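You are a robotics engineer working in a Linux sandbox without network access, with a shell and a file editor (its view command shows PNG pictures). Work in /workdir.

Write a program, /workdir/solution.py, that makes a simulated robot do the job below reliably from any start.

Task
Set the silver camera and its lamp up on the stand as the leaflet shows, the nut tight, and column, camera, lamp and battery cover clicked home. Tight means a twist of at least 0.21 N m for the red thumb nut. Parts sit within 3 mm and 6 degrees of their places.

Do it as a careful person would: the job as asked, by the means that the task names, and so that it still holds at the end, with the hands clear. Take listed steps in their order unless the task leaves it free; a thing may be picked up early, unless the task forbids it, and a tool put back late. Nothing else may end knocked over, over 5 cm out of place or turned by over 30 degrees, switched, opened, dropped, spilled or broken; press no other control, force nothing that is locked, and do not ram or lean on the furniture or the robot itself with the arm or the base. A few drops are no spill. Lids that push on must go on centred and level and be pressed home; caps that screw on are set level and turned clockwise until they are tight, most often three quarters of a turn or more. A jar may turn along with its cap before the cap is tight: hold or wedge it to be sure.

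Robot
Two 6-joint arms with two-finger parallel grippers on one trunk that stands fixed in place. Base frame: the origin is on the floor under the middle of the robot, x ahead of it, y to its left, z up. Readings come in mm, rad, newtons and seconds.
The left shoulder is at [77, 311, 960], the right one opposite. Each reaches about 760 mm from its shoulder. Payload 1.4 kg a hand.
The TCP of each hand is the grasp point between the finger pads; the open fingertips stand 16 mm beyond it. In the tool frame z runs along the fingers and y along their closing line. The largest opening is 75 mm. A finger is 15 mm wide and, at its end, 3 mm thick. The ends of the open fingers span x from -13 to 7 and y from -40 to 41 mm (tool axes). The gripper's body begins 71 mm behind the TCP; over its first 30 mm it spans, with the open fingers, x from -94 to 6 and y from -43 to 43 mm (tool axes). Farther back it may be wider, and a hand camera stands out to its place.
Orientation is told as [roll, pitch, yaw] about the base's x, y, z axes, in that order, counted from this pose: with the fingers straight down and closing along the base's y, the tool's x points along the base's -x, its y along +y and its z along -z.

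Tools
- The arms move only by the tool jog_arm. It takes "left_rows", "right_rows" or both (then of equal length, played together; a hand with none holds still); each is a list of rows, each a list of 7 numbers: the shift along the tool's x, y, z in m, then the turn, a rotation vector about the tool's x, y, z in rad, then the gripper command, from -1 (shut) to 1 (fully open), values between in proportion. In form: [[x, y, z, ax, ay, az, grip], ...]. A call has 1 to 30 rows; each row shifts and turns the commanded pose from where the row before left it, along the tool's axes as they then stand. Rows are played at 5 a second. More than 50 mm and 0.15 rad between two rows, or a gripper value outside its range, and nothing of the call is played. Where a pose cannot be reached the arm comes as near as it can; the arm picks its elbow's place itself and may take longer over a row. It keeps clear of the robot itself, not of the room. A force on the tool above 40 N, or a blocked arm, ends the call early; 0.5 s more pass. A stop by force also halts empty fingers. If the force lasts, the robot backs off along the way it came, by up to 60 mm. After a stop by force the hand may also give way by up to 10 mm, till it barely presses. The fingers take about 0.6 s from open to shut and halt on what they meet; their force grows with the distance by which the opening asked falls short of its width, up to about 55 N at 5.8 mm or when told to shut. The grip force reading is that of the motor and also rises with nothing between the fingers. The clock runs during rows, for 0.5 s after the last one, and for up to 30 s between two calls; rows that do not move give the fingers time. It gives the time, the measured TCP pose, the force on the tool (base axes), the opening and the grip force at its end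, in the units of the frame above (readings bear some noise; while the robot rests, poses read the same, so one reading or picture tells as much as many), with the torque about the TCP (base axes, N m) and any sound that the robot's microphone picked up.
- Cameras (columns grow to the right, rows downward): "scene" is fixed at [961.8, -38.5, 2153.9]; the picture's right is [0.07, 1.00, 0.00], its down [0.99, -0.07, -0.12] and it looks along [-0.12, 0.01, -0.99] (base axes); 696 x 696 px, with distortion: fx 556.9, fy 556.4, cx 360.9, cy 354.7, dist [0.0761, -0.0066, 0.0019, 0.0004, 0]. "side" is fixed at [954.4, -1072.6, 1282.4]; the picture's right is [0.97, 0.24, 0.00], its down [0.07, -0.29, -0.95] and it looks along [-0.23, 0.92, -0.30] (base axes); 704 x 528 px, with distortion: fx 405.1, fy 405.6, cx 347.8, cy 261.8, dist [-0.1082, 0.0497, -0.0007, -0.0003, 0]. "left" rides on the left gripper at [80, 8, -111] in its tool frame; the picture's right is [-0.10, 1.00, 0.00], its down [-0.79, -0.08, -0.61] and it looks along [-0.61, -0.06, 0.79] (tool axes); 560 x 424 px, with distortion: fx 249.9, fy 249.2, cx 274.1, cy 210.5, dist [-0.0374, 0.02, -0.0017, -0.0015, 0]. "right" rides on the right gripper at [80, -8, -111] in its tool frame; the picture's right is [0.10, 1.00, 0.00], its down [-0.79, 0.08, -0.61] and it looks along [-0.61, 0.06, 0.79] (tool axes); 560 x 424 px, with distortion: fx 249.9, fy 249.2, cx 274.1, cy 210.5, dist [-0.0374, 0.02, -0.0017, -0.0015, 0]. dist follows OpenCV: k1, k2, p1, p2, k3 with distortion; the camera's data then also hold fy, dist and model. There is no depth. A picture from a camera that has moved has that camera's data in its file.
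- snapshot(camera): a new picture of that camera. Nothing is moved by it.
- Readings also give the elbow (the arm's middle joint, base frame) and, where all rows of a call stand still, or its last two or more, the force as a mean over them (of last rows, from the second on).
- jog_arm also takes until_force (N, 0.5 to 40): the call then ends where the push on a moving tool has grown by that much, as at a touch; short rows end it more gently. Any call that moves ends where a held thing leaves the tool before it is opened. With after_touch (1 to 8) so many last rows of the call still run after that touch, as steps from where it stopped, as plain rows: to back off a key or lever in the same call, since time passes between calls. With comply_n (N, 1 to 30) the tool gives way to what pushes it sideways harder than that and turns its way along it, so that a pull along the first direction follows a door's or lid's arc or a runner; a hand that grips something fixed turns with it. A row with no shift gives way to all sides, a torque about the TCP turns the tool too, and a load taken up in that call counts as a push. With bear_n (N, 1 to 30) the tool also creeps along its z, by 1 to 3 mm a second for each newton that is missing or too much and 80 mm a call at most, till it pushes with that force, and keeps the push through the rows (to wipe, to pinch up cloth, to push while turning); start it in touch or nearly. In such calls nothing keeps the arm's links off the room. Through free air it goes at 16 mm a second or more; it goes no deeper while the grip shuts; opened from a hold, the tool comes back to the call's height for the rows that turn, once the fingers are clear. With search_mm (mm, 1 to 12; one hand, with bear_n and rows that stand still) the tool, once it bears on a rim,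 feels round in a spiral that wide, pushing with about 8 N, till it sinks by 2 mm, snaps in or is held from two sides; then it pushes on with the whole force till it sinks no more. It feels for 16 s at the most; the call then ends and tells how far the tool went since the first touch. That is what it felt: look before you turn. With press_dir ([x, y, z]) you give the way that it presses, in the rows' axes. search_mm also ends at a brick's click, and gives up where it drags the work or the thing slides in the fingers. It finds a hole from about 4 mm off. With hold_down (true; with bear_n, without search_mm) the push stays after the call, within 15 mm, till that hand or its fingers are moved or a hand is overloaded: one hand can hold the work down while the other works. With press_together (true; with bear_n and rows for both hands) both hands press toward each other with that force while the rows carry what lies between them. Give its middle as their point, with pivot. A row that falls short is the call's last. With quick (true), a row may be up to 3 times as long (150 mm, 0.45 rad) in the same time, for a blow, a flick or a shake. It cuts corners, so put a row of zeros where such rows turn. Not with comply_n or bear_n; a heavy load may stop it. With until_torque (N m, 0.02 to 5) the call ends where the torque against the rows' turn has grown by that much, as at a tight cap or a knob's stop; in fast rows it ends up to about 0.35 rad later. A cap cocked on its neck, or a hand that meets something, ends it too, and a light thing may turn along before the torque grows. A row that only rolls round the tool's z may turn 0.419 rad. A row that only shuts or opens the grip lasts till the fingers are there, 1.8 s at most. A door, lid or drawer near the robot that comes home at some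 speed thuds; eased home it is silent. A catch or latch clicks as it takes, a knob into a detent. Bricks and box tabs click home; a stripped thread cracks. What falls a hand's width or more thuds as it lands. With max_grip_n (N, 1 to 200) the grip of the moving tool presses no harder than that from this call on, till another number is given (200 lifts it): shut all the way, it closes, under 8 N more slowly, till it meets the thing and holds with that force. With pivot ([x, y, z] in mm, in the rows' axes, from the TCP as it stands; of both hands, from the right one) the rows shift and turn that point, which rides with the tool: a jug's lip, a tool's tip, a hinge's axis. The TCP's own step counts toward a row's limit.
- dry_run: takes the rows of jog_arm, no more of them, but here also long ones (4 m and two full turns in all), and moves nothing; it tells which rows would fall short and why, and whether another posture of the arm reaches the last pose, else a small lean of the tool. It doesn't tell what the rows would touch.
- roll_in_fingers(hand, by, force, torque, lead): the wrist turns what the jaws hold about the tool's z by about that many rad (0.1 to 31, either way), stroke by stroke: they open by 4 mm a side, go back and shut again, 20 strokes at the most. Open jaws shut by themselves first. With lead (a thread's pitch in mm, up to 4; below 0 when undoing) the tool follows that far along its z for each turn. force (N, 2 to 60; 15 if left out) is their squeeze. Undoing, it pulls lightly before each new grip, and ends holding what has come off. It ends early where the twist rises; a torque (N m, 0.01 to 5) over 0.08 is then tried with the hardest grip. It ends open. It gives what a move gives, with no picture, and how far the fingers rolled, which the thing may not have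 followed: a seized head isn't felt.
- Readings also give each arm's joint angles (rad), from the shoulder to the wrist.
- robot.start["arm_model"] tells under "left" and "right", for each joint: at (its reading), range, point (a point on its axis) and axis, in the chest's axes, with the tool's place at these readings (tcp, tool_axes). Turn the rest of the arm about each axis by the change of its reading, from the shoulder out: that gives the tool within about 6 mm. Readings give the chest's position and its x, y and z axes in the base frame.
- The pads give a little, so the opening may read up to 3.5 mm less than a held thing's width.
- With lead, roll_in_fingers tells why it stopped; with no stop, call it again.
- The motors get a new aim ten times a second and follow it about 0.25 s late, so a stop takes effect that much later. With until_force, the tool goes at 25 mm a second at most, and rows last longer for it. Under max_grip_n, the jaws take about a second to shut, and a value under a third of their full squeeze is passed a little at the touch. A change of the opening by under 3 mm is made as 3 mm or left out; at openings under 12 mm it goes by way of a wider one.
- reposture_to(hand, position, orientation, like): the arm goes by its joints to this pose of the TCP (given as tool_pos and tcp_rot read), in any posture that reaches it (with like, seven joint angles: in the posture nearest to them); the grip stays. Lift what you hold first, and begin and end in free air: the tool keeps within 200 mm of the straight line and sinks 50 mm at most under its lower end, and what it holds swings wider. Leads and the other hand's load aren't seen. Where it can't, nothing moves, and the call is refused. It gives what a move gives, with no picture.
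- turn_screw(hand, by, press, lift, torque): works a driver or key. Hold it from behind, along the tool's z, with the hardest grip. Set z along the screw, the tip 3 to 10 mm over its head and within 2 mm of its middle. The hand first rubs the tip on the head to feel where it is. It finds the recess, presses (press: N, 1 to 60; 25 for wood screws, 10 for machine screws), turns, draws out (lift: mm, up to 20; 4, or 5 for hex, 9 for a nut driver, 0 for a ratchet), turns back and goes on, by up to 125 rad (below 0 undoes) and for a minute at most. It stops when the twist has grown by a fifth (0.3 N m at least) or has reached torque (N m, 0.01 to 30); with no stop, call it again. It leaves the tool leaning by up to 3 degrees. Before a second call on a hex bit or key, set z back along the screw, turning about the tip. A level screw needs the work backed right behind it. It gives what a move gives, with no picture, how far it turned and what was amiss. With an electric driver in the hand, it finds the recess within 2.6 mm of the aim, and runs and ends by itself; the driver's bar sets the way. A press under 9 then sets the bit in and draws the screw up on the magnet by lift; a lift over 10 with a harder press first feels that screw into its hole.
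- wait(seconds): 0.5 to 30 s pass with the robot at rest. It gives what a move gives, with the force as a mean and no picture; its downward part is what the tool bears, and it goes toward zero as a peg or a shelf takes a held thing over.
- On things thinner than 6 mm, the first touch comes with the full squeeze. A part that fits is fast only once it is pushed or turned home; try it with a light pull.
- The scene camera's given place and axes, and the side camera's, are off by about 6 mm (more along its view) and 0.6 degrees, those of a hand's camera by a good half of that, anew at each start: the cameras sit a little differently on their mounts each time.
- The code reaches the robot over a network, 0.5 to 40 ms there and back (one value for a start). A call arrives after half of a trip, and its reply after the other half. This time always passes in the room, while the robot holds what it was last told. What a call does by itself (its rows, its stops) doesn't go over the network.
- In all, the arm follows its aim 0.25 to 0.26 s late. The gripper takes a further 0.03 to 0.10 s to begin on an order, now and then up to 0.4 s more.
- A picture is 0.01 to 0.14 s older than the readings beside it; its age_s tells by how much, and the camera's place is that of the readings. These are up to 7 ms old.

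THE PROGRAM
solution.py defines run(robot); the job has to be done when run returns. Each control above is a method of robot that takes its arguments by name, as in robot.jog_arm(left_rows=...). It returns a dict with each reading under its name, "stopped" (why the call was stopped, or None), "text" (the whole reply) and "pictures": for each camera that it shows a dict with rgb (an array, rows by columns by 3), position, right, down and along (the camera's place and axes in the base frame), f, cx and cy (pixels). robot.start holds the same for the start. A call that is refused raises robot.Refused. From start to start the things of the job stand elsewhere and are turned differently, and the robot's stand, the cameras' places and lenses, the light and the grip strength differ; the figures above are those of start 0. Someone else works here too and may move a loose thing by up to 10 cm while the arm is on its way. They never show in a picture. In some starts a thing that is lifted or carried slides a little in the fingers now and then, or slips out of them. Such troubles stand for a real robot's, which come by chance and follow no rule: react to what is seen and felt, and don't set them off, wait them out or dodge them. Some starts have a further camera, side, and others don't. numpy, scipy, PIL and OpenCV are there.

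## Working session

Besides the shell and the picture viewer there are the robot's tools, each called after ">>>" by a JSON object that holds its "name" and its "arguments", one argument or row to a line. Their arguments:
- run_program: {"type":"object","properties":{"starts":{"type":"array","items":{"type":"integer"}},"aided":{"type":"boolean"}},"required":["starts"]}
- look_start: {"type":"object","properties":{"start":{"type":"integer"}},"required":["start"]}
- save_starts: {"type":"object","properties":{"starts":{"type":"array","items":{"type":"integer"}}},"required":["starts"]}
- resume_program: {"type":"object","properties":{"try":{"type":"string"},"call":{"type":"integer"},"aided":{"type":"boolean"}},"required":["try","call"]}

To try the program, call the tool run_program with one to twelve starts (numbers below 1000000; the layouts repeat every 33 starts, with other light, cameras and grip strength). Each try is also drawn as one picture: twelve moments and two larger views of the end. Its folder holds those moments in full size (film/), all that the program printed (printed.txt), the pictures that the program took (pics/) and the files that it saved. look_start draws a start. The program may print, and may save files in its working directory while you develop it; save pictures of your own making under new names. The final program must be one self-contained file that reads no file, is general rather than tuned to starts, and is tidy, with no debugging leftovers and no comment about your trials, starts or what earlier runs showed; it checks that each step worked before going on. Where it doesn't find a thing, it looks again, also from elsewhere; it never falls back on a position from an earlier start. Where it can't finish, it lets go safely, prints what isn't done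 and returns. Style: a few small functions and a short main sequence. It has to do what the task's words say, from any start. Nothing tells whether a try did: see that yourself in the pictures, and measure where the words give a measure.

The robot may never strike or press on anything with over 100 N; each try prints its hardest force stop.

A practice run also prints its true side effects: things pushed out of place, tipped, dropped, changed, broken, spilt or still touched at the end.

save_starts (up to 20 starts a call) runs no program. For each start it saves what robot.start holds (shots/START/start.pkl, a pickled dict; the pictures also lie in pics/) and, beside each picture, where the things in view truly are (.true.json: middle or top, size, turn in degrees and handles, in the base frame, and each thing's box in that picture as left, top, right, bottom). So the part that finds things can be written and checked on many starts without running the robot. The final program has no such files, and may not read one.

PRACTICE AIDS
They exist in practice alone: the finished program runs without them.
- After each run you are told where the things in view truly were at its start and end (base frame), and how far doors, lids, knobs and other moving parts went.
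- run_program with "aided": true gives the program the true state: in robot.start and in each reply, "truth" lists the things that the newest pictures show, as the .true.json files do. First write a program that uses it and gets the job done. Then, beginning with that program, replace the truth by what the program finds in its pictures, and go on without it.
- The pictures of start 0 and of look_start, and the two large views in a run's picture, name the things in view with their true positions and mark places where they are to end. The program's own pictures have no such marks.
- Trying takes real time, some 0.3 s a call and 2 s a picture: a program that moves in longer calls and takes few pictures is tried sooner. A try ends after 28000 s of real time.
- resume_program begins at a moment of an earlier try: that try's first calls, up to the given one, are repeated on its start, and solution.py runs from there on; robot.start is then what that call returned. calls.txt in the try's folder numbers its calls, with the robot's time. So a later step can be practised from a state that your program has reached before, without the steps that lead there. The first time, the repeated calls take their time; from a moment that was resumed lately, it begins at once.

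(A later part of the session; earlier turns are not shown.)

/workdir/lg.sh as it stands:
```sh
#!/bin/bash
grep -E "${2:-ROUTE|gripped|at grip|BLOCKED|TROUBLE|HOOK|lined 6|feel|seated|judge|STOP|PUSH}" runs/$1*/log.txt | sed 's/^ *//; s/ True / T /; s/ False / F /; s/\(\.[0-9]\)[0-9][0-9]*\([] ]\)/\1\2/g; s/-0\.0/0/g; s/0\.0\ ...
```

```bash
cd /workdir && cat src/c_vision.py && cat src/p_main.py && cat sol.py && cat stub.sh && cat t33.py && ls ck | grep -E '_(9|10)\.pkl' | tr '\n' ' '
```

```text
# ---------------------------------------------------------------- pictures and edge fitting

GAMMA, PIXEL_NOISE = 2, .9
ANY = (-9, 9)
# Ranges of log(red / green), of log(blue / green) and of a third of log(brightness / the table's brightness).
TONES = dict(grey=[(-.14, .22), (-.28, .15), ANY], dark=[(-.14, .32), (-.42, .15), (-9, -.17)], any=[ANY] * 3,
             blue=[(-2, -.1), (.17, 2), ANY], teal=[(-.6, -.15), (-.05, .24), ANY], red=[(.65, 3), (-.4, .3), ANY],
             green=[(-2, .08), (-2, -.25), ANY], wood=[(.1, .55), (-1.1, -.15), ANY], amber=[(.42, 1), (-3, -.75), ANY])


class Picture:
    """A picture with the lens distortion taken out, and the edge evidence in it."""

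    def __init__(self, data):
        self.K = np.array([[data['f'], 0, data['cx']], [0, data.get('fy', data['f']), data['cy']], [0, 0, 1]])
        self.size = np.array(data['rgb'].shape[1::-1])
        maps = cv2.initUndistortRectifyMap(self.K, np.array(data.get('dist', np.zeros(5)), float), None, self.K,
                                           tuple(map(int, self.size)), cv2.CV_32FC1)
        self.rgb = cv2.remap(data['rgb'].astype(np.float32), *maps, cv2.INTER_CUBIC,
                             borderMode=cv2.BORDER_REPLICATE).clip(0, 255)
        self.valid = (np.minimum(*maps) > 2) & (maps[0] < self.size[0] - 3) & (maps[1] < self.size[1] - 3)
        self.told = pose(data['position'], Rotation.from_matrix(np.c_[data['right'], data['down'], data['along']]).as_matrix())
        soft = cv2.GaussianBlur(self.rgb ** GAMMA, (0, 0), .7)
        self.gx, self.gy = (cv2.Scharr(soft, -1, *d) / 32 for d in ((1, 0), (0, 1)))
        around = cv2.GaussianBlur(soft.mean(2), (0, 0), 2.5) ** (1 / GAMMA) + 1
        self.level = (around * .03 + 1.5) * GAMMA * around ** (GAMMA - 1)
        self.maps = {}

    def project(self, points):
        K = self.K.astype(points.dtype)
        return points[..., :2] / np.maximum(points[..., 2:], 1) * K.diagonal()[:2] + K[:2, 2]

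    def ray(self, pixels):
        return np.c_[(np.atleast_2d(pixels) - self.K[:2, 2]) / self.K.diagonal()[:2], np.ones(len(np.atleast_2d(pixels)))]

    def inside(self, pixels, border=3):
        ok = ((pixels > border) & (pixels < self.size - 1 - border)).all(-1)
        u, v = np.where(ok[..., None], pixels, 0).astype(int).T
        return ok & self.valid[v, u].T

    @staticmethod
    def read(image, pixels):
        pixels = pixels.astype(np.float32)
        return cv2.remap(image, pixels[..., 0], pixels[..., 1], cv2.INTER_LINEAR, borderMode=cv2.BORDER_REPLICATE)

    def tone(self, name):
        """How well each pixel has a colour, from 0 to 1."""
        if name not in self.maps:
            logs, (low, high) = np.log(self.rgb + 4), np.transpose(TONES[name])
            light = logs.max(2) - np.percentile(logs.max(2), 80)
            colour = np.dstack([logs[..., ::2] - logs[..., 1:2], light / 3])
            self.maps[name] = (.5 - np.maximum(low - colour, colour - high).max(2) / .16).clip(0, 1).astype(np.float32) * self.valid
        return self.maps[name]

    def pick(self, image, pixels, layer=0):
        """The nearest pixels' values; the picture's border holds none."""
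        u, v = ((pixels[..., k] + .5).clip(0, self.size[k] - 1).astype(int) for k in (0, 1))
        return image.ravel()[(layer * self.size[1] + v) * self.size[0] + u]

    def edges_at(self, pixels, tangent, shade, blur):
        direction = (np.arctan2(-tangent[..., 0], tangent[..., 1]) * (8 / np.pi) + 16.5).astype(int) + 8 * (shade < 0)
        return self.pick(self.evidence(blur), pixels, (direction & np.where(shade == 0, 7, 15)) + 8 * (shade != 0)) * np.float32(.01)

    def crests(self):
        """Edge strength in 24 layers: 8 directions of any shade, then 16 that tell dark from bright."""
        xx, xy, yy = (cv2.GaussianBlur((a * b).mean(2), (0, 0), .7) for a, b in ((self.gx, self.gx), (self.gx, self.gy), (self.gy, self.gy)))
        strength = np.sqrt(np.hypot(xx - yy, 2 * xy))
        direction = np.arctan2(2 * xy, xx - yy) / 2
        crest = (strength / (cv2.dilate(strength, np.ones((3, 3))) + 1e-3)) ** 2
        strength = crest * strength ** 2 / (strength ** 2 + self.level ** 2) * self.valid
        gx, gy = self.gx.mean(2), self.gy.mean(2)
        layers = [cv2.convertScaleAbs(strength * np.cos(direction - k * np.pi / 8) ** 8, alpha=250) for k in range(8)]
        return layers + [layers[k % 8] * (gx * np.cos(k * np.pi / 8) + gy * np.sin(k * np.pi / 8) > 0) for k in range(16)]

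    @functools.lru_cache(14)
    def evidence(self, blur):
        """The crests, blurred, in per cent of a perfect edge."""
        gain = .4 * np.sqrt(1 + blur ** 2 / 1.2)
        return np.array([cv2.convertScaleAbs(cv2.GaussianBlur(np.float32(layer), (0, 0), blur), alpha=gain) for layer in self.crests])


class Outline:
    """Sample points on the visible edges of a shape at pose T (camera frame); others are (shape, pose, margin)."""

    def __init__(self, picture, shape, T, others=(), step=2.5):
        eye = inv(T)[:3, 3]
        rays = unit(eye - (shape.a + shape.b) / 2)
        f1, f2 = (shape.n1 * rays).sum(1), (shape.n2 * rays).sum(1)
        seen = np.where(shape.smooth > 0, f1 * f2 < 0, np.maximum(f1, f2) > .08)
        a, b = apply(T, shape.a), apply(T, shape.b)
        length = np.linalg.norm(picture.project(b) - picture.project(a), axis=1).clip(max=800) / step
        counts = np.ceil(length).astype(int) * (seen & (np.minimum(a[:, 2], b[:, 2]) > 15) & (length > .2))
        index = np.repeat(np.arange(len(counts)), counts)
        fraction = (np.arange(len(index)) - np.repeat(np.cumsum(counts) - counts, counts) + .5) / counts[index]
        points, rim = shape.edge_points(index, fraction, eye)
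        keep = picture.inside(picture.project(apply(T, points)))
        keep[keep] = ~shape.hides(eye, points[keep] + unit(eye - points[keep]) * (.3 + 2 * shape.bevel[index[keep], None]), -.2)
        for other, place, margin in others:
            keep[keep] = ~other.hides(inv(place)[:3, 3], apply(inv(place) @ T, points[keep]), margin)
        self.index, self.fraction, self.points = index[keep], fraction[keep], points[keep]
        index = self.index
        self.shade = shape.shade[index]
        self.weight = (shape.weight * length / counts.clip(min=1))[index] * np.where(rim[keep] | (self.shade != 0), 1, .6)
        seen_at = apply(T, self.points)
        self.pixels = picture.project(seen_at)
        self.tangent = unit(picture.project(b[index]) - picture.project(a[index]))
        self.normal = self.tangent[:, ::-1] * [1, -1]
        lens = np.zeros((len(index), 2, 3))
        lens[:, 0, 0] = lens[:, 1, 1] = 1
        lens[:, :, 2] = -seen_at[:, :2] / seen_at[:, 2:]
        lens = (lens * picture.K[0, 0] / seen_at[:, 2, None, None]) @ T[:3, :3]
        self.flow = np.concatenate([lens, np.cross(self.points[:, None], lens)], 2)
        self.J = np.einsum('ni,nij->nj', self.normal, self.flow)

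    def __len__(self):
        return len(self.index)

    def offsets(self, picture, reach):
        """For each sample, how far along its normal the likeliest edge lies, and how clear that edge is."""
        steps = np.arange(-2 * reach - 1, 2 * reach + 1.1, .5)
        line = self.pixels[:, None] + steps[None, :, None] * self.normal[:, None]
        gx, gy = (sum(picture.read(g, line + s * self.tangent[:, None]) for s in (-1.3, 0, 1.3)) / 3
                  for g in (picture.gx, picture.gy))
        across = gx * self.normal[:, None, :1] + gy * self.normal[:, None, 1:]
        along = gx * self.tangent[:, None, :1] + gy * self.tangent[:, None, 1:]
        size = np.sqrt((across ** 2).mean(2))
        clear = (size ** 2 - 3 * (along ** 2).mean(2)).clip(min=0) * (across.mean(2) * self.shade[:, None] >= 0)
        clear = clear / (clear + picture.read(picture.level, self.pixels[None]).T ** 2)
        left, mid, right = size[:, :-2], size[:, 1:-1], size[:, 2:]
        place = steps[1:-1] + .25 * (right - left) / (2 * mid - left - right).clip(min=1e-6)
        merit = ((mid >= left) & (mid > right)) * clear[:, 1:-1] * mid ** .3 * np.exp(-.5 * (steps[1:-1] / reach) ** 2)
        rows, best = np.arange(len(self)), merit.argmax(1)
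        found = merit[rows, best] > 0
        return np.where(found, place[rows, best], 0), clear[rows, best + 1] * found


def search(picture, shape, T, cov, others, keep=3):
    """The few poses within the spread cov about T that the edge evidence favours most."""
    line = Outline(picture, shape, T, others)
    if len(line) < 8:
        return []
    some = slice(None, None, len(line) // 150 + 1)
    flow, weight, rng = line.flow[some], line.weight[some] / line.weight[some].sum(), np.random.default_rng(0)
    metric = np.einsum('nij,nik->jk', flow, flow) / len(flow)
    root = np.linalg.cholesky(cov + spread(*[.01] * 6))
    sizes, axes = np.linalg.eigh(root.T @ metric @ root)
    sizes, axes = np.sqrt(sizes.clip(min=1e-9)), root @ axes
    if sizes.max() < .8:
        return [T]
    blur = 1 if sizes.max() < 3 else 2 if sizes.max() < 10 else 3
    count = int(np.clip(np.prod(np.maximum(1, 3 * sizes / blur)) * 6, 300, 12000))
    draws = rng.normal(size=(count, 6)) * 1.2 * (sizes > .4 * blur)
    for blur, width in ((blur, blur), (min(blur, 2), .6 * blur), (1, .6), (1, 0)):
        twists = (draws @ axes.T).astype(np.float32)
        pixels = line.pixels[some].astype(np.float32) + (twists @ flow.reshape(-1, 6).T.astype(np.float32)).reshape(len(draws), -1, 2)
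        merit = picture.edges_at(pixels, line.tangent[some], line.shade[some], blur) @ weight - .004 * (draws ** 2).sum(1)
        best = []
        for i in np.argsort(-merit)[:400]:
            if len(best) < (12 if width else keep) and all(np.linalg.norm((draws[i] - b) * sizes) > 1.5 * blur for b in best):
                best.append(draws[i])
        draws = np.repeat(best, 80, 0)
        draws += rng.normal(size=draws.shape) * np.minimum(width / sizes, .7) * (np.arange(len(draws)) % 80 > 0)[:, None]
    return [T @ expand(axes @ b) for b in best]


class Fit:
    """A shape's pose (camera frame) drawn onto the edges of a picture, from a start near it and a prior."""

    def __init__(self, picture, shape, T, prior, cov, others):
        stiffness = np.linalg.inv(cov + spread(*[.01] * 6))
        self.quality = self.merit = self.amount = 0
        self.T, self.info = T, np.zeros((6, 6))
        for reach in (2, 1.5, 1, 1):
            line = Outline(picture, shape, self.T, others)
            if len(line) < 8:
                return
            offset, clear = line.offsets(picture, reach)
            off_prior, step = twist_of(inv(prior) @ self.T), np.zeros(6)
            for _ in range(4):
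                agree = 1 / (1 + ((offset - line.J @ step) / (.5 * reach)) ** 2) ** 2
                weight = line.weight * clear * agree / PIXEL_NOISE ** 2
                self.info = line.J.T @ (weight[:, None] * line.J)
                pull = line.J.T @ (weight * offset)
                step = np.linalg.solve(self.info + stiffness, pull - stiffness @ off_prior)
            self.T = self.T @ expand(step)
        self.pull = pull - self.info @ step
        self.line, self.offset, self.trust = line, offset - line.J @ step, weight
        self.amount = line.weight.sum()
        self.quality = (line.weight * clear * np.exp(-.5 * (self.offset / .8) ** 2)).sum() / self.amount
        off_prior = twist_of(inv(prior) @ self.T)
        self.surprise = np.sqrt(off_prior @ stiffness @ off_prior)
        self.merit = self.quality - .004 * self.surprise ** 2


def locate(picture, shape, prior, cov, others=()):
    fits = [Fit(picture, shape, T, prior, cov, others) for T in search(picture, shape, prior, cov, others)]
    return max(fits, key=lambda fit: fit.merit, default=None)
# ---------------------------------------------------------------- the job

def make_room(bench, seats):
    """Where the growing stand would shut a loose part in, move that part or its neighbour aside now."""
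    require(bench.foot.known, 'the foot is not found')
    empty_hands(bench)
    for k, part in enumerate(seat.part for seat in seats):
        if part.known and not part.parent and not ways_after(bench, part, seats[:k]):
            unblock(bench, part, seats[:k])


def persist(bench, step, *arguments):
    """Try a step until it works; before each try, see what the hands hold and look for whatever is in doubt."""
    for _ in range(12):
        try:
            for arm in bench.arms:
                if arm.held:
                    check_held(bench, arm)
            survey(bench)
            step(bench, *arguments)
            return True
        except (Trouble, bench.robot.Refused) as trouble:
            print('Trouble: %s.' % trouble)
            log('TROUBLE', trouble, 'call', _CALLS[0])
    return False


def empty_hands(bench):
    for arm in bench.arms:
        if arm.held:
            put_down(bench, arm)


def hands_off(bench):
    empty_hands(bench)
    for arm in bench.arms:
        park(bench, arm)


def run(robot):
    bench = Bench(robot)
    left = seats_of(bench.kit)
    find_scenery(bench)
    persist(bench, make_room, left)
    while left and persist(bench, fasten if left[0].part.name == 'nut' else install, left[0]):
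        left.pop(0)
    with contextlib.suppress(Trouble, robot.Refused):
        hands_off(bench)
    print('Not done: %s.' % ', '.join('the ' + seat.part.name for seat in left) if left else 'The camera and its lamp are set up.')
# development harness: executed inside solution.py's namespace
import resource,glob,sys,pickle,time,json,os
for _f in sorted(glob.glob('/workdir/src/[a-y]_*.py')): exec(compile(open(_f).read(),_f,'exec'))
np.set_printoptions(precision=3,suppress=True,linewidth=220)
_LOG=open('log.txt','w',buffering=1) if '/runs/' in os.getcwd() else sys.stdout
def log(*a): print(*[' '.join('%.*f'%(3 if abs(x).max()<.3 else 1,v) for v in x).join('[]') if isinstance(x,np.ndarray) and x.ndim==1 and len(x) else x for x in a],file=_LOG)
_N=[0]
def debug_picture(bench,pic,camera,s=2):
    _N[0]+=1; view=inv(camera.place())
    im=cv2.resize((255*(pic.rgb[:,:,::-1]/255)**.7).astype(np.uint8),None,fx=s,fy=s,interpolation=cv2.INTER_CUBIC)
    for p in bench.parts:
        l=Outline(pic,p.shape,view@p.place(),bench.occluders(camera,[p]),2.5)
        for x in l.pixels: cv2.circle(im,tuple(np.round((x*s+(s-1)/2)*8).astype(int).tolist()),5,(0,255,0),-1,cv2.LINE_AA,3)
    if camera.parent: im=im[::-1,::-1]
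    if os.path.exists('/workdir/TELL'): pickle.dump((pic.rgb.astype(np.uint8),pic.K,{k:view@p.place() for k,p in bench.kit.items()}),open('o%03d.pkl'%_N[0],'wb'))
    cv2.imwrite('o%03d.jpg'%_N[0],im,[cv2.IMWRITE_JPEG_QUALITY,88]); log('  pic o%03d'%_N[0],'call',_CALLS[0])
_CALLS=[0]
class Spy:
    def __init__(s,r): s.r=r; s.start=r.start; s.Refused=r.Refused; s.last=r.start; s.truth=None
    def __getattr__(s,n):
        f=getattr(s.r,n)
        def g(**k):
            d=f(**k); _CALLS[0]+=1
            if n=='snapshot': s.truth=d.get('truth')
            if n not in('dry_run','snapshot'):
                s.last=d
                extra=[l for l in d['text'].split('\n') if l and not l.startswith(('stops so far','time_s','left_','right_','chest','left joints allow','right joints allow'))]
                if extra and n!='snapshot': log('  [%d]'%_CALLS[0],n,extra)
            return d
        return g
NAMES={'photo stand foot':'foot','camera bracket':'bracket','green battery':'battery','amber filter':'filter','white diffuser':'diffuser','square column':'column','red thumb nut':'nut','silver camera':'camera','black photo lamp':'lamp','blue battery cover':'cover','camera parts holder':'holder'}
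def truepose(t):
    n=NAMES[t['name']]; T=pose(t['centre'])@turn(Z,t['yaw'])@turn(X,t['tilt'] if t['tilt']>80 else 0)
    return T@pose(-SHAPES[n].middle)
def truth_of(s):
    out={}
    for f in glob.glob(f'/workdir/shots/{s}/pics/*.true.json'):
        for x in json.load(open(f))['things']: out[(x['name'],tuple(x['centre']))]=x
    return list(out.values())
def start_no(): return int(os.getcwd().split('start')[-1].split('_')[0])
def truth_poses(s=None):
    P={}
    for t in truth_of((start_no() if s is None else s)%33):
        if t['name'] in NAMES: n=NAMES[t['name']]; P[n if n not in P else n+'2']=truepose(t)
    return P
def from_truth(bench,s=None):
    for k,T in truth_poses(s).items():
        p=bench.kit[k]; tl=3 if k in('filter','diffuser') else 1 if k in('column','camera') else .05
        a=adjoint(inv(T)@pose(apply(T,p.shape.middle))); p.reset(None,T,a@spread(1,1,.2,tl,tl,1)@a.T); p.known=SURE
    return bench.kit
def report(B):
    TP=truth_poses(); off=pose(TP['foot'][:3,3]-B.foot.place()[:3,3]); line='REPORT %d off %s'%(start_no(),off[:2,3].round())
    for k,p in B.kit.items():
        if p.known<SURE: line+=' %s:%s'%(k,'MR'[p.known]); continue
        best=(1e9,0,0)
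        for kk,T in TP.items():
            if kk.rstrip('2')==p.name:
                for a in np.arange(0,360,{'foot':180,'cover':180,'nut':3,'battery':3}.get(p.name,360)):
                    d=np.linalg.norm(apply(off,p.centre())-apply(T,p.shape.middle)); e=np.linalg.norm(rotvec(inv(T@turn(Z,a))@p.place()))/DEG; best=min(best,(d+e,d,e))
        if best[1]>5 or best[2]>4: line+=' %s(%d,%d)'%(k,*best[1:])
    log(line,'calls',_CALLS[0],'pics',_N[0])
def sc(T): return twist_of(T)/[1,1,1,DEG,DEG,DEG]
def tool(p,az,tilt): return pose(p)@turn(Z,az)@turn(Y,-tilt)@FINGERS_DOWN
def view_pose(t,az,tilt,dist=170,off=22):
    T=tool([0,0,0],az,tilt); a=(37.6-off)*DEG
    return pose(np.array(t)-apply(T,np.array([80,0,-111])+dist*np.array([-np.sin(a),0,np.cos(a)])))@T

class Fake:
    def __init__(s,n): s.start=pickle.load(open(f'/workdir/shots/{n}/start.pkl','rb'))
def bystanders(P):
    f=P['foot'].place()[:3,3]; out=[]
    s=Shape(); s.solid(np.concatenate([np.c_[disc(d),[z]*20] for d,z in ((300,0),(300,90),(260,140),(160,170),(40,204))])); out.append((s.done(),shift(f[0]+259,f[1]-130,760)))
    for d,h,x,y in ((220,82,25,-485),(200,40,245,185)):
        s=Shape(); s.prism(disc(d),0,h); out.append((s.done(),shift(f[0]+x,f[1]+y,760)))
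    s=Shape(); s.solid(np.r_[box_corners(-220,220,-110,100,0,0),box_corners(-220,220,-10,60,275,275)]); out.append((s.done(),shift(f[0]+88,f[1]+478,760)@turn(Z,-48)))
    return out

def save(B,label,*extra):
    os.makedirs('/workdir/ck',exist_ok=True); r=B.robot
    for o in (B,*B.arms): o.robot=None
    name=os.getcwd().split('/')[-1][:3]+'_'+label
    pickle.dump((B,extra,_CALLS[0],_N[0]),open(f'/workdir/ck/{name}.pkl','wb')); log('CHECKPOINT',name,'call',_CALLS[0])
    for o in (B,*B.arms): o.robot=r
def load(robot,name):
    B,extra,_CALLS[0],_N[0]=pickle.load(open(f'/workdir/ck/{name}.pkl','rb'))
    for o in (B,*B.arms): o.robot=robot
    for p in B.kit.values(): p.shape=SHAPES[p.name]; p.kind=getattr(p,'kind',KINDS[p.name]); p.misses=getattr(p,'misses',np.empty((0,3)))
    for a in B.arms: a.failures=0
    B.scenery=[(next(SHAPES[n] for n in BYSTANDERS if SHAPES[n].corners.shape==sh.corners.shape and np.allclose(SHAPES[n].corners,sh.corners)),T) for sh,T in B.scenery]
    for s in extra[0]: s.guided=s.part.name!='cover'
    return (B,*extra)
def dev_run(robot,resume=None,last=99):
    robot=Spy(robot)
    if resume:
        B,seats,k0=load(robot,resume)
        robot.start['pictures']={c:robot.snapshot(camera=c)['pictures'][c] for c in ('left','right','scene')}
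        if os.path.exists('/workdir/HOOK'): exec(open('/workdir/HOOK').read(),dict(globals(),B=B,seats=seats))
    else:
        B=Bench(robot); seats=seats_of(B.kit); k0=-1; find_scenery(B); survey(B); report(B)
    steps=[(install,seat) for seat in seats]; steps.insert(3,(fasten,seats[2]))
    for k in range(k0,min(len(steps),last+1)):
        if k>k0 or not resume: save(B,'%d_%d'%(start_no(),k),seats,k)
        log('==== STEP',k,'call',_CALLS[0],time.strftime('%X'),'MB',resource.getrusage(0).ru_maxrss//1024)
        if not persist(B,*(steps[k] if k>=0 else (make_room,seats))): print('GAVE UP at step',k); break
    with contextlib.suppress(Trouble): hands_off(B)
    log('END call',_CALLS[0],time.strftime('%X'))
VERBOSE=False
def tell(B,seat,label):
    B.robot.snapshot(camera='scene'); t={NAMES.get(x['name']):x for x in (B.robot.truth or [])}
    if seat.part.name in t and seat.base.name in t:
        a,b=t[seat.part.name],t[seat.base.name]; d=turn(Z,-b['yaw'])[:3,:3]@(np.array(a['centre'])-b['centre'])+seat.base.shape.middle-apply(seat.T,seat.part.shape.middle)
        log('  TRUTH',label,inv(seat.T)[:3,:3]@d,'yaw',a['yaw']-b['yaw'],'tilt',a['tilt'],'| believed',sc(inv(seat.place())@seat.part.place()))
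if os.path.exists('/workdir/TELL'):
    _sd,_lu=slide_down,line_up
    def slide_down(arm,seat,h):
        r=_sd(arm,seat,h); tell(_B[0],seat,'slid'); return r
    def line_up(B,arm,seat,h,look):
        _B[:]=[B]; r=_lu(B,arm,seat,h,look)
        if look: tell(B,seat,'lined')
        return r
    _B=[]
#!/bin/bash
# stub.sh [checkpoint] : development stub
printf 'import sys; sys.path.insert(0,"/workdir")\nimport sol\ndef run(robot): sol.dev_run(robot,%s,%s)\n' "${1:-None}" "${2:-99}" > /workdir/solution.py
import sol,sys,multiprocessing as mp
from sol import *
sol.log=lambda *a:None
def setup(n):
    B=Bench(Fake(n)); seats=seats_of(B.kit); from_truth(B,n)
    for k in IN_HOLDER: B.kit[k].attach(B.kit['holder'])
    for p in B.kit.values():
        if p.known==SURE and not p.parent: p.lay(p.place(),SURE); B.spots.append(p.centre()[:2])
    B.snapshot=lambda name: Picture(B.robot.start['pictures'][name])
    find_scenery(B)
    return B,seats
def build(B,seats):
    for s in seats: s.part.reset(s.base,s.T,spread(.2,.2,.2,.2,.2,.5)); s.part.known=SURE
def one(n):
    B,seats=setup(n); out=[]
    now={s.part:len(ways_after(B,s.part,[])) for s in seats if not s.part.parent and s.part.known}
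    for k,s in enumerate(seats):
        if s.part in now:
            after=len(ways_after(B,s.part,[])); r=plan_route(B,s)
            if after<8 or not r or s.part.centre()[0]>570: out.append('%s(%d,%d,z%d) now %d after %d route %s'%(s.part.name,*s.part.centre(),now[s.part],after,[(h.arm.side[0],int(h.width)) for h in r or []]))
        build(B,[s])
    return n,out
if __name__=='__main__':
    with mp.Pool(4) as p:
        for n,o in p.imap(one,[int(a) for a in sys.argv[1:]] or range(33)): print(n,'; '.join(o),flush=True)
041_48_10.pkl 041_48_9.pkl 044_48_10.pkl 044_48_9.pkl 044_57_10.pkl 044_57_9.pkl 051_20_10.pkl 051_20_9.pkl 051_2_10.pkl 051_2_9.pkl 051_33_10.pkl 051_33_9.pkl 051_45_10.pkl 051_45_9.pkl 051_51_10.pkl 051_51_9.pkl 051_53_10.pkl 051_53_9.pkl 052_67_10.pkl 052_67_9.pkl 052_69_10.pkl 052_69_9.pkl 052_70_10.pkl 052_70_9.pkl 052_71_10.pkl 052_71_9.pkl 052_72_10.pkl 052_72_9.pkl 057_73_10.pkl 057_73_9.pkl 057_74_10.pkl 057_74_9.pkl 057_75_10.pkl 057_75_9.pkl 057_76_10.pkl 057_76_9.pkl 057_77_10.pkl 057_77_9.pkl 058_79_10.pkl 058_79_9.pkl 058_80_10.pkl 058_80_9.pkl 058_82_10.pkl 058_82_9.pkl 058_83_10.pkl 058_83_9.pkl 058_85_10.pkl 058_85_9.pkl 058_87_10.pkl 058_87_9.pkl 060_91_10.pkl 060_91_9.pkl 062_92_10.pkl 062_92_9.pkl 062_93_10.pkl 062_93_9.pkl 062_95_10.pkl 062_95_9.pkl 062_96_10.pkl 062_96_9.pkl 062_97_10.pkl 062_97_9.pkl 062_98_10.pkl 062_98_9.pkl 063_100_10.pkl 063_100_9.pkl 063_101_10.pkl 063_101_9.pkl 063_102_10.pkl 063_102_9.pkl 063_103_10.pkl 063_103_9.pkl 063_104_10.pkl 063_104_9.pkl 063_105_10.pkl 063_105_9.pkl 065_111_10.pkl 065_111_9.pkl 065_112_10.pkl 065_112_9.pkl 065_113_10.pkl 065_113_9.pkl 065_114_10.pkl 065_114_9.pkl 065_115_10.pkl 065_115_9.pkl 065_116_10.pkl 065_116_9.pkl 066_117_10.pkl 066_117_9.pkl 066_118_10.pkl 066_118_9.pkl 066_119_10.pkl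 066_119_9.pkl 066_120_10.pkl 066_120_9.pkl 066_121_10.pkl 066_121_9.pkl 066_122_10.pkl 066_122_9.pkl 067_119_10.pkl 067_119_9.pkl 067_123_10.pkl 067_123_9.pkl 067_124_10.pkl 067_124_9.pkl 067_125_10.pkl 067_125_9.pkl 067_126_10.pkl 067_126_9.pkl 067_127_10.pkl 067_127_9.pkl 071_139_10.pkl 071_139_9.pkl 071_140_9.pkl 071_141_10.pkl 071_141_9.pkl 071_142_10.pkl 071_142_9.pkl 071_143_10.pkl 071_143_9.pkl 071_144_10.pkl 071_144_9.pkl 086_146_10.pkl 086_146_9.pkl 086_150_10.pkl 086_150_9.pkl 086_152_10.pkl 086_152_9.pkl 087_157_10.pkl 087_157_9.pkl 087_158_10.pkl 087_158_9.pkl 087_159_10.pkl 087_159_9.pkl 087_160_10.pkl 087_160_9.pkl 087_164_10.pkl 087_164_9.pkl 087_185_10.pkl 087_185_9.pkl 088_161_10.pkl 088_161_9.pkl 088_162_10.pkl 088_162_9.pkl 088_163_10.pkl 088_163_9.pkl 088_165_10.pkl 088_165_9.pkl 088_166_10.pkl 088_166_9.pkl 088_167_10.pkl 088_167_9.pkl 
```

```bash
cd /workdir && cat src/d_parts.py && cat src/m_survey.py && ./lg.sh 088_start166 | tail -60
```

```text
# ---------------------------------------------------------------- the parts (origin bottom centre, z up, front -y)

TABLE = 760
FRONT, BACK, UNDER = turn(X, 90), turn(X, -90) @ turn(Z, 180), turn(X, 180)


def foot_shape(s):
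    s.prism(rect(180, 110, 29.4), 0, 13, bevel=3.8, bottom=.4)
    s.prism(rect(44, 35.7, 4.6), 13, 45, bottom=.5)
    s.mark(rect(22.6, 16.6), 45)


def column_shape(s):
    s.prism(rect(22, 16), 0, 110.2)
    s.prism(rect(16.1, 11.2), 110.2, 117, bevel=.5)
    s.prism(disc(5.6), 117, 130)


def bracket_shape(s):
    s.prism(rect(200, 36, 6), 0, 9.1, bevel=1.6)
    s.mark(rect(16.6, 11.6), 9.1)
    for x in (-68, 60):
        s.prism(rect(16, 10, 0, x), 9.1, 15.6, top=.5, bottom=.5, sides=.5)
        s.mark(rect(13.2, 7.2, 0, x), 17, shade=1)


def nut_shape(s):
    s.prism(disc(29.8), 3.8, 16.8)
    s.prism(disc(23), 0, 3.8, top=0)
    s.mark(disc(7.5), 16.8)


def lamp_shape(s):
    s.prism(rect(69.8, 29, 0, 0, .4), 0, 70, bevel=3.9)
    for side in (-1, 1):
        s.mark(disc(16.6, 15 * side), 70)
        s.prism(rect(3.5, 20.5, 0, 34.7 * side, -22.9), 0, 62)
        for y, thick in ((-24, 4), (-31.5, 3)):
            s.prism(rect(5, thick, 0, 30.5 * side, y), 4.3, 60.5, top=0, bottom=0, sides=.3)
    s.prism(rect(66, 19, 0, 0, -23.6), 0, 4.3, sides=0, top=.3)
    s.mark(rect(16.8, 10.9), 0, UNDER)


def camera_shape(s):
    s.prism(rect(96.5, 31.4), 0, 57.7, bevel=5.8)
    s.mark(rect(62.4, 44, 0, -10.1, 28.8), 15.3, BACK)
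    s.prism(disc(43.9, 11.7, 27.3), 15.7, 19.8, FRONT)
    s.prism(disc(32.7, 11.7, 27.3), 19.8, 28.7, FRONT)
    s.mark(rect(17.2, 10.8), 0, UNDER)
    s.mark(rect(15.7, 32.4, 0, -35.7, 23.3), 16.2, FRONT)
    s.prism(disc(10.2, -33), 57.7, 60, top=.5, bottom=.5)


def cover_shape(s):
    s.prism(rect(58.3, 26.2, 3.5), 0, 13.6, bevel=2.5)
    s.mark(rect(53, 21.4), 0, UNDER, weight=1, lean=3)


def battery_shape(s):
    s.prism(disc(13.8), 0, 34.7, top=.4)
    s.prism(disc(13.8), 34.7, 48.3, bottom=0)


def filter_shape(s, top=83):
    s.prism(rect(64, 3), 0, 63.4)
    s.prism(rect(21.1, 3), 63.4, top, bottom=0)


def diffuser_shape(s):
    filter_shape(s, 100)


def holder_shape(s):
    s.prism(rect(190, 140, 8), 0, 22, bevel=1.3, bottom=.5)
    for x in (0, 55):
        s.mark(disc(16.3, x, 45), 22)


def rings(*sizes):
    return np.concatenate([np.c_[disc(diameter), [z] * 20] for diameter, z in sizes])


def bowl_shape(s):
    s.solid(rings((184, 0), (220, 81)))
    s.mark(disc(216, n=40), 82, shade=0)


def plates_shape(s):
    s.solid(rings((200, 0), (200, 33)))
    s.mark(disc(198, n=40), 34, shade=1)


def dome_shape(s):
    s.solid(rings((300, 0), (300, 90), (260, 140), (160, 170), (40, 204)))
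    s.mark(disc(292, n=60), 88, shade=0, weight=1)
    s.mark(disc(45), 184, shade=0, weight=4)
    s.glass = True


def leaflet_shape(s):
    s.prism(rect(420, 306, 0, 0, 153), -2, 0, shift(y=-96) @ turn(X, 60), bottom=0, sides=0)
    s.prism(rect(420, 193), 0, 2, bottom=0, sides=0)
    s.solid(np.r_[box_corners(-130, 130, -85, 96, 0, 0), box_corners(-130, 130, 10, 15, 170, 170)])


def make(build):
    shape = Shape()
    build(shape)
    return shape.done()


SHAPES = {build.__name__[:-6]: make(build) for build in (
    foot_shape, column_shape, bracket_shape, nut_shape, lamp_shape, camera_shape, cover_shape, battery_shape,
    filter_shape, diffuser_shape, holder_shape, bowl_shape, plates_shape, dome_shape, leaflet_shape)}

# For each thing: its colour, the turn after which it looks the same, and how it may lie (tilt, height of its support).
UP = [(np.eye(4), 0)]
FACES = [(turn(X, 90), 0), (turn(X, -90), 0)]
SIDES = [(turn(Y, 90), 0), (turn(Y, -90), 0)]
LEANING = [(np.eye(4), 14), (turn(X, 30), 0), (turn(X, -30), 0), (turn(X, 15), 2), (turn(X, -15), 2)]
TIPPED = [(turn(Y, -15.5) @ turn(X, 90), 0)]
OVERTURNED = [(UNDER, 0)]
Kind = collections.namedtuple('Kind', 'name tone period rests')
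KINDS = {kind[0]: Kind(*kind) for kind in (
    ('leaflet', 'grey', 360, UP), ('plates', 'grey', 0, UP), ('bowl', 'teal', 0, UP), ('dome', 'wood', 0, UP),
    ('foot', 'dark', 360, UP), ('holder', 'wood', 360, UP), ('bracket', 'grey', 360, UP + LEANING),
    ('lamp', 'dark', 360, UP + FACES), ('camera', 'grey', 360, UP + FACES + TIPPED), ('cover', 'blue', 360, UP + OVERTURNED + FACES[:1]),
    ('nut', 'red', 360, UP), ('battery', 'green', 360, UP + FACES[:1]),
    ('column', 'any', 360, UP + FACES[:1] + SIDES[:1]), ('filter', 'amber', 360, FACES[:1]), ('diffuser', 'grey', 360, FACES[:1]))}
AFTER_A_FALL = dict(lamp=SIDES + OVERTURNED, camera=SIDES + OVERTURNED, nut=FACES[:1] + OVERTURNED,
                    bracket=OVERTURNED + [(turn(X, 150), 0), (turn(X, -150), 0)])
ROUND = {'nut': 18, 'battery': 18}
SHEETS = ('filter', 'diffuser')
BYSTANDERS = ('leaflet', 'plates', 'bowl', 'dome')
IN_HOLDER = dict(column=shift(-60, 45, 6), filter=shift(-45, -36, 6), diffuser=shift(45, -33.5, 6))
# ---------------------------------------------------------------- the survey

WORK_AREA, ROOM_AREA = np.array([220, 760, -520, 560]), np.array([250, 950, -750, 750])
CELLS = np.array(list(itertools.product(range(280, 700, 50), range(-450, 480, 50), [TABLE + 12])), float)
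VIEWPOINTS = np.array([shift(x, y, z) @ turn(Z, azimuth) @ turn(Y, -tilt) @ FINGERS_DOWN for x, y, z, azimuth, tilt in
                       RANDOM.uniform([230, -450, 870, -130, -25], [650, 450, 1010, 130, 60], (4000, 5))])
UNSEEN_THINGS = block(100, 2000, -1500, 1500, 0, TABLE + 60)
CONVINCING, PASSABLE = .46, .28
FINDABLE = ('foot', 'holder', 'bracket', 'lamp', 'camera', 'cover', 'nut', 'battery')


def overhead(bench):
    picture = bench.snapshot('scene')
    bench.fit_group(picture, bench.scene, SURE)
    return View(picture, bench.scene.place(), bench.hands())


def find_scenery(bench):
    """Find the large things that only stand in the way."""
    view, bench.scenery = overhead(bench), []
    for name in BYSTANDERS:
        bench.scenery += [(SHAPES[name], T) for score, T in find(view, KINDS[name], SHAPES[name], ROOM_AREA, bench.around())[:1] if score > .3]


def look_for(bench, view, parts, area, least):
    """Search a view for parts, the large ones first, and note roughly where they are."""
    for large in (True, False):
        wanted = {p: bench.whole(p) for p in parts if (p.shape.radius > 80) == large}
        others = bench.around(*wanted)
        for part, (score, T) in find_all(view, wanted, area, others, least).items():
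            log('   found', part.name, '%.2f' % score, T[:3, 3])
            shape, old = wanted[part], part.place()
            if part.known == MISSING or score > .1 + max(rate(view, part.kind, shape, old, lying(part.name, shape, old, 3, 2), others)[0], .2):
                part.lay(T, ROUGH)


def look_again(bench, part, views, ghosts):
    """Search all views so far once more for a part, but not at the poses where it was wrongly taken to be."""
    shape, others = bench.whole(part), bench.around(part)
    offers = [offer for view in views for offer in find(view, part.kind, shape, view.near(WORK_AREA), others, ghosts)[:1]]
    score, T = max(offers, key=first_item, default=(0, None))
    if score > .25:
        log('   found', part.name, '%.2f' % score, T[:3, 3], 'again')
        part.lay(T, ROUGH)


def worth(point, eyes):
    """How much eyes at these places would learn about something at the point."""
    rays = eyes - point
    return np.minimum(230 ** 2 / (rays ** 2).sum(-1), 1.3) * np.interp(unit(rays)[..., 2], [.25, .5, .88, .97], [0, 1, 1, .6])


def novelty(point, eyes, views):
    """What is left of their worth after the given views."""
    left = np.ones(len(eyes))
    for view in views:
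        left *= 1 - min(worth(point, view.eye), 1) * np.exp(6 * (unit(eyes - point) @ unit(view.eye - point) - 1))
    return left


def views_of(bench, views, point, *but):
    """The views that show a point, the best first, and what they are worth together."""
    views = sorted((v for v in views if v.shows(point[None], bench.around(*but))[0]), key=lambda v: -worth(point, v.eye))
    return views, sum(worth(point, v.eye) * novelty(point, v.eye[None], views[:i])[0] for i, v in enumerate(views))


def wants(bench, views):
    """The points that need more looking at: how much more, the views of them so far, and what may hide them."""
    targets = [(p.centre(), 2.2 if p.name in ('bracket', 'lamp', 'camera') else 1.3, 1, [p]) for p in bench.kit.values() if p.known == ROUGH]
    if any(p.known == MISSING for p in bench.kit.values()):
        free = np.min([shape.gap(apply(inv(T), CELLS)) for shape, T, _ in bench.around()] + [CELLS[:, 2]], 0) > -5
        targets += [(cell, 1, .06, []) for cell in CELLS[free]]
    return [(point, weight, need - had, old, bench.around(*but)) for point, need, weight, but in targets
            for old, had in [views_of(bench, views, point, *but)] if had < need]


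def best_viewpoint(bench, views, lens, tried):
    """The arm and posture from which most of what is wanted can be seen, or None."""
    options, targets = [], wants(bench, views)
    for arm in bench.arms:
        q, slack = arm.solve(VIEWPOINTS)
        some = np.setdiff1d(np.flatnonzero(slack > .15), tried)
        cameras, gain = VIEWPOINTS[some] @ arm.camera.T, np.zeros(len(some))
        eyes, mount = cameras[:, :3, 3], View(lens[arm], arm.camera.T, [(shape, T, 8) for shape, T in gripper(np.eye(4), arm.opening)])
        for point, weight, lack, old, others in targets:
            seen = mount.shows(np.einsum('nji,nj->ni', VIEWPOINTS[some, :3, :3], point - VIEWPOINTS[some, :3, 3]), [], 45)
            for shape, T, _ in others:
                seen[seen] = ~shape.hides(apply(inv(T), point), apply(inv(T), eyes[seen]), 0)
            gain += seen * weight * np.minimum(worth(point, eyes) * novelty(point, eyes, old), lack + .3)
        best = np.argsort(-gain)[:200]
        room = clearance(carrying(arm, q[some[best]]), obstacles(bench, arm.held) + [UNSEEN_THINGS], 50)
        options += [(gain[i] * (.4 if arm.held else 1), arm, some[i], q[some[i]]) for i in best[room > 42][:1]]
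    gain, *choice = max(options, key=lambda option: option[0], default=[0])
    return choice if gain > .06 else None


def lettering(view, T):
    """How much lighter the bracket, at the pose T in the camera's frame, is along its lettered front than along its back."""
    picture, rows = view.picture, [np.array([(x, y, 9.3) for x in np.r_[-78:-47, 48:79]]) for y in (-12, 12)]
    pixels = np.array([picture.project(apply(T, row)) for row in rows])
    seen = picture.inside(pixels).all(0) & ~np.any([SHAPES['bracket'].hides(inv(T)[:3, 3], row + Z, 0) for row in rows], 0)
    front, rear = np.log(picture.read(picture.rgb.min(2), pixels) + 4)
    return seen @ np.clip(front - rear, -.5, .5) * unit(inv(T)[:3, 3])[2].clip(min=0) ** 2


def judge(bench, part, start, views):
    """The merit of the pose, at or near the start, that best explains all views of a part, and that pose."""
    shape, others, poses, verdicts = bench.whole(part), bench.around(part), [start], []
    centre = apply(start, part.shape.middle)
    views = views_of(bench, views, centre, part)[0][:4]
    for view in views[:3]:
        for _, T in find(view, part.kind, shape, np.repeat(centre[:2], 2) + [-24, 25] * 2, others)[:4]:
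            if all(abs(apply(T, shape.corners) - apply(other, shape.corners)).max() > 5 for other in poses):
                poses.append(T)
    for T in poses:
        fits = [view.locate(shape, T, lying(part.name, shape, T, 2, 1.5) / 2 + spread(1.2, 1.2, 1.2, .7, .7, .7), others) for view in views]
        amounts, merits = np.array([(0, 0)] + [(fit.amount, fit.merit) for fit in fits if fit]).T
        letters = sum(lettering(view, fit.T) for view, fit in zip(views, fits) if fit) if part.name == 'bracket' else 0
        shown = max((showing(view, shape, fit) for view, fit in zip(views, fits) if fit and fit.amount), default=0)
        verdicts.append((amounts @ (merits - .25) + 2 * letters, shown * amounts @ merits / (amounts.sum() + 1)))
    best = max(range(len(poses)), key=verdicts.__getitem__)
    log('   judge', part.name, len(views), 'best', best, *['%.0f/%.2f' % v for v in sorted(verdicts)[::-1][:3]], poses[best][:3, 3])
    return verdicts[best][1], poses[best]


def confirm(bench, part, starts, views, least):
    """Settle a part at the best pose near these starts if that has the least merit, else count it missing."""
    merit, T = max((judge(bench, part, start, views) for start in starts), key=first_item)
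    if part.parent and merit > PASSABLE and T is starts[0]:
        part.known = SURE
    elif merit > least:
        part.lay(T, SURE)
        bench.spots.append(part.centre()[:2])
    else:
        part.lay(T, MISSING)


def survey(bench):
    """Find every part that is missing or in doubt: from above, then with the hand cameras from several sides."""
    def having(known):
        return [p for p in bench.kit.values() if p.known == known]

    if len(having(SURE)) == len(bench.kit):
        return
    for arm in bench.arms:
        park(bench, arm)
    above, views, tried, ghosts = overhead(bench), [], [], collections.defaultdict(list)
    look_for(bench, above, [p for p in having(MISSING) + having(ROUGH) if p.name in FINDABLE], WORK_AREA, .13)
    lens, choice = {arm: Picture(bench.robot.start['pictures'][arm.side]) for arm in bench.arms}, True
    while having(ROUGH) or having(MISSING) and choice:
        choice = len(tried) < 30 and best_viewpoint(bench, views, lens, tried)
        if choice:
            arm, index, q = choice
            tried.append(index)
            with contextlib.suppress(Trouble):
                park(bench, arm.other)
                go(bench, arm, q, [UNSEEN_THINGS])
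                views += [view for view in [bench.look(arm, True)] if view.placed]
                for view in views[-1:]:
                    look_for(bench, view, having(MISSING), view.near(WORK_AREA), .25)
        unfinished = [point for point, *_ in wants(bench, views)] if choice and len(tried) % 10 else []
        for part in having(ROUGH):
            if not any(np.allclose(point, part.centre()) for point in unfinished):
                confirm(bench, part, [part.place()], views, CONVINCING)
                if part.known == MISSING:
                    ghosts[part.name].append(part.place())
                    if len(ghosts[part.name]) < 6:
                        look_again(bench, part, [above] + views, ghosts[part.name])
    for part in having(MISSING):
        if ghosts[part.name]:
            confirm(bench, part, ghosts[part.name], views, PASSABLE + .08 * (part.name in ROUND))
judge cover 2 best 1 73/0.6 70/0.6 62/0.5 [348.6 424.5 760]
judge nut 2 best 0 49/0.5 46/0.5 7/0.2 [353.0 333.9 760]
judge foot 4 best 1 382/0.6 372/0.6 359/0.6 [532.0 57.8 759.9]
judge bracket 3 best 4 482/0.6 476/0.6 425/0.5 [388.1 123.0 773.2]
judge battery 3 best 3 60/0.7 49/0.6 5/0.2 [443.3 -36.8 760]
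judge lamp 3 best 0 285/0.4 228/0.4 94/0.3 [442.0 289.6 759.9]
judge holder 4 best 0 387/0.4 349/0.4 -177/0.1 [418.7 -164.3 760]
judge battery 4 best 0 89/0.7 8/0.2 1/0.2 [560.1 -103.4 760]
judge camera 4 best 0 477/0.6 257/0.4 247/0.4 [531.7 261.0 788.7]
ROUTE column 0.5 left 22 [0 0 78.0] [0 0.7 -0.7]
at grip 28 [1.3 -0.3 0 -0.4 0.1 0.3] [0.7 -3.9 0.5]
gripped column 21.7 49.9 [1.3 -2.4 0.1]
feel 0 [0.2 -0.4 20.6 -0.7 0 -0.2] [-2.0 1.7 -1.0]
seated column [True, True] [-0.1 -0.1 0 0.1 0.1 0.4]
ROUTE bracket 0.8 left 36 [14.0 0 1.0] [0.4 0 -0.9]
at grip 22 [1.2 -0.3 0.2 0 0.2 0.4] [-2.1 -0.5 -1.0]
gripped bracket 35.7 51.6 [-0.3 -0.9 0.1]
seated bracket [True, True] [0 -0.2 -0.2 -0.2 0 -0.1]
ROUTE nut 0.8 left 30 [0 0 10] [0.2 -0.5 -0.9]
at grip 18 [-0.2 0.2 0.4 0.2 -0.1 -0.2] [-1.1 -2.5 0]
gripped nut 28.5 52.0 [-2.0 -1.1 0.5]
seated nut [True, True] [-0.1 -0.1 0.7 -0.1 0 -0.1]
at grip 18 [0.8 0.7 0.3 -0.3 0.1 0.4] [-2.8 3.1 -0.9]
gripped nut 28.9 30.7 [1.9 -0.2 0]
gripped nut 28.9 29.6 [0.8 -0.2 -0.1]
gripped nut 28.5 30 [2.2 -1.1 2.3]
gripped nut 28.9 30.4 [1.1 -0.2 0.4]
gripped nut 28.5 29.9 [1.9 -1.5 1.2]
gripped nut 28.9 30.6 [-2.2 3.6 0.3]
gripped nut 28.5 30 [1.5 -1.8 1.5]
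gripped nut 28.5 31.1 [2.4 -2.3 0.9]
gripped nut 28.5 30.2 [-2.8 3.2 -0.5]
gripped nut 28.9 30.4 [3.0 -3.4 1.0]
gripped nut 28.9 29.1 [1.2 -0.4 0.6]
gripped nut 28.5 29.6 [2.6 -2.5 1.2]
gripped nut 28.9 30.7 [0.4 -0.5 -0.5]
gripped nut 28.5 28.2 [1.7 0.3 1.0]
gripped nut 28.9 29.5 [1.0 0 1.2]
gripped nut 28.9 30.2 [1.0 -0.7 0]
gripped nut 28.5 29.7 [-3.0 2.6 -0.5]
```

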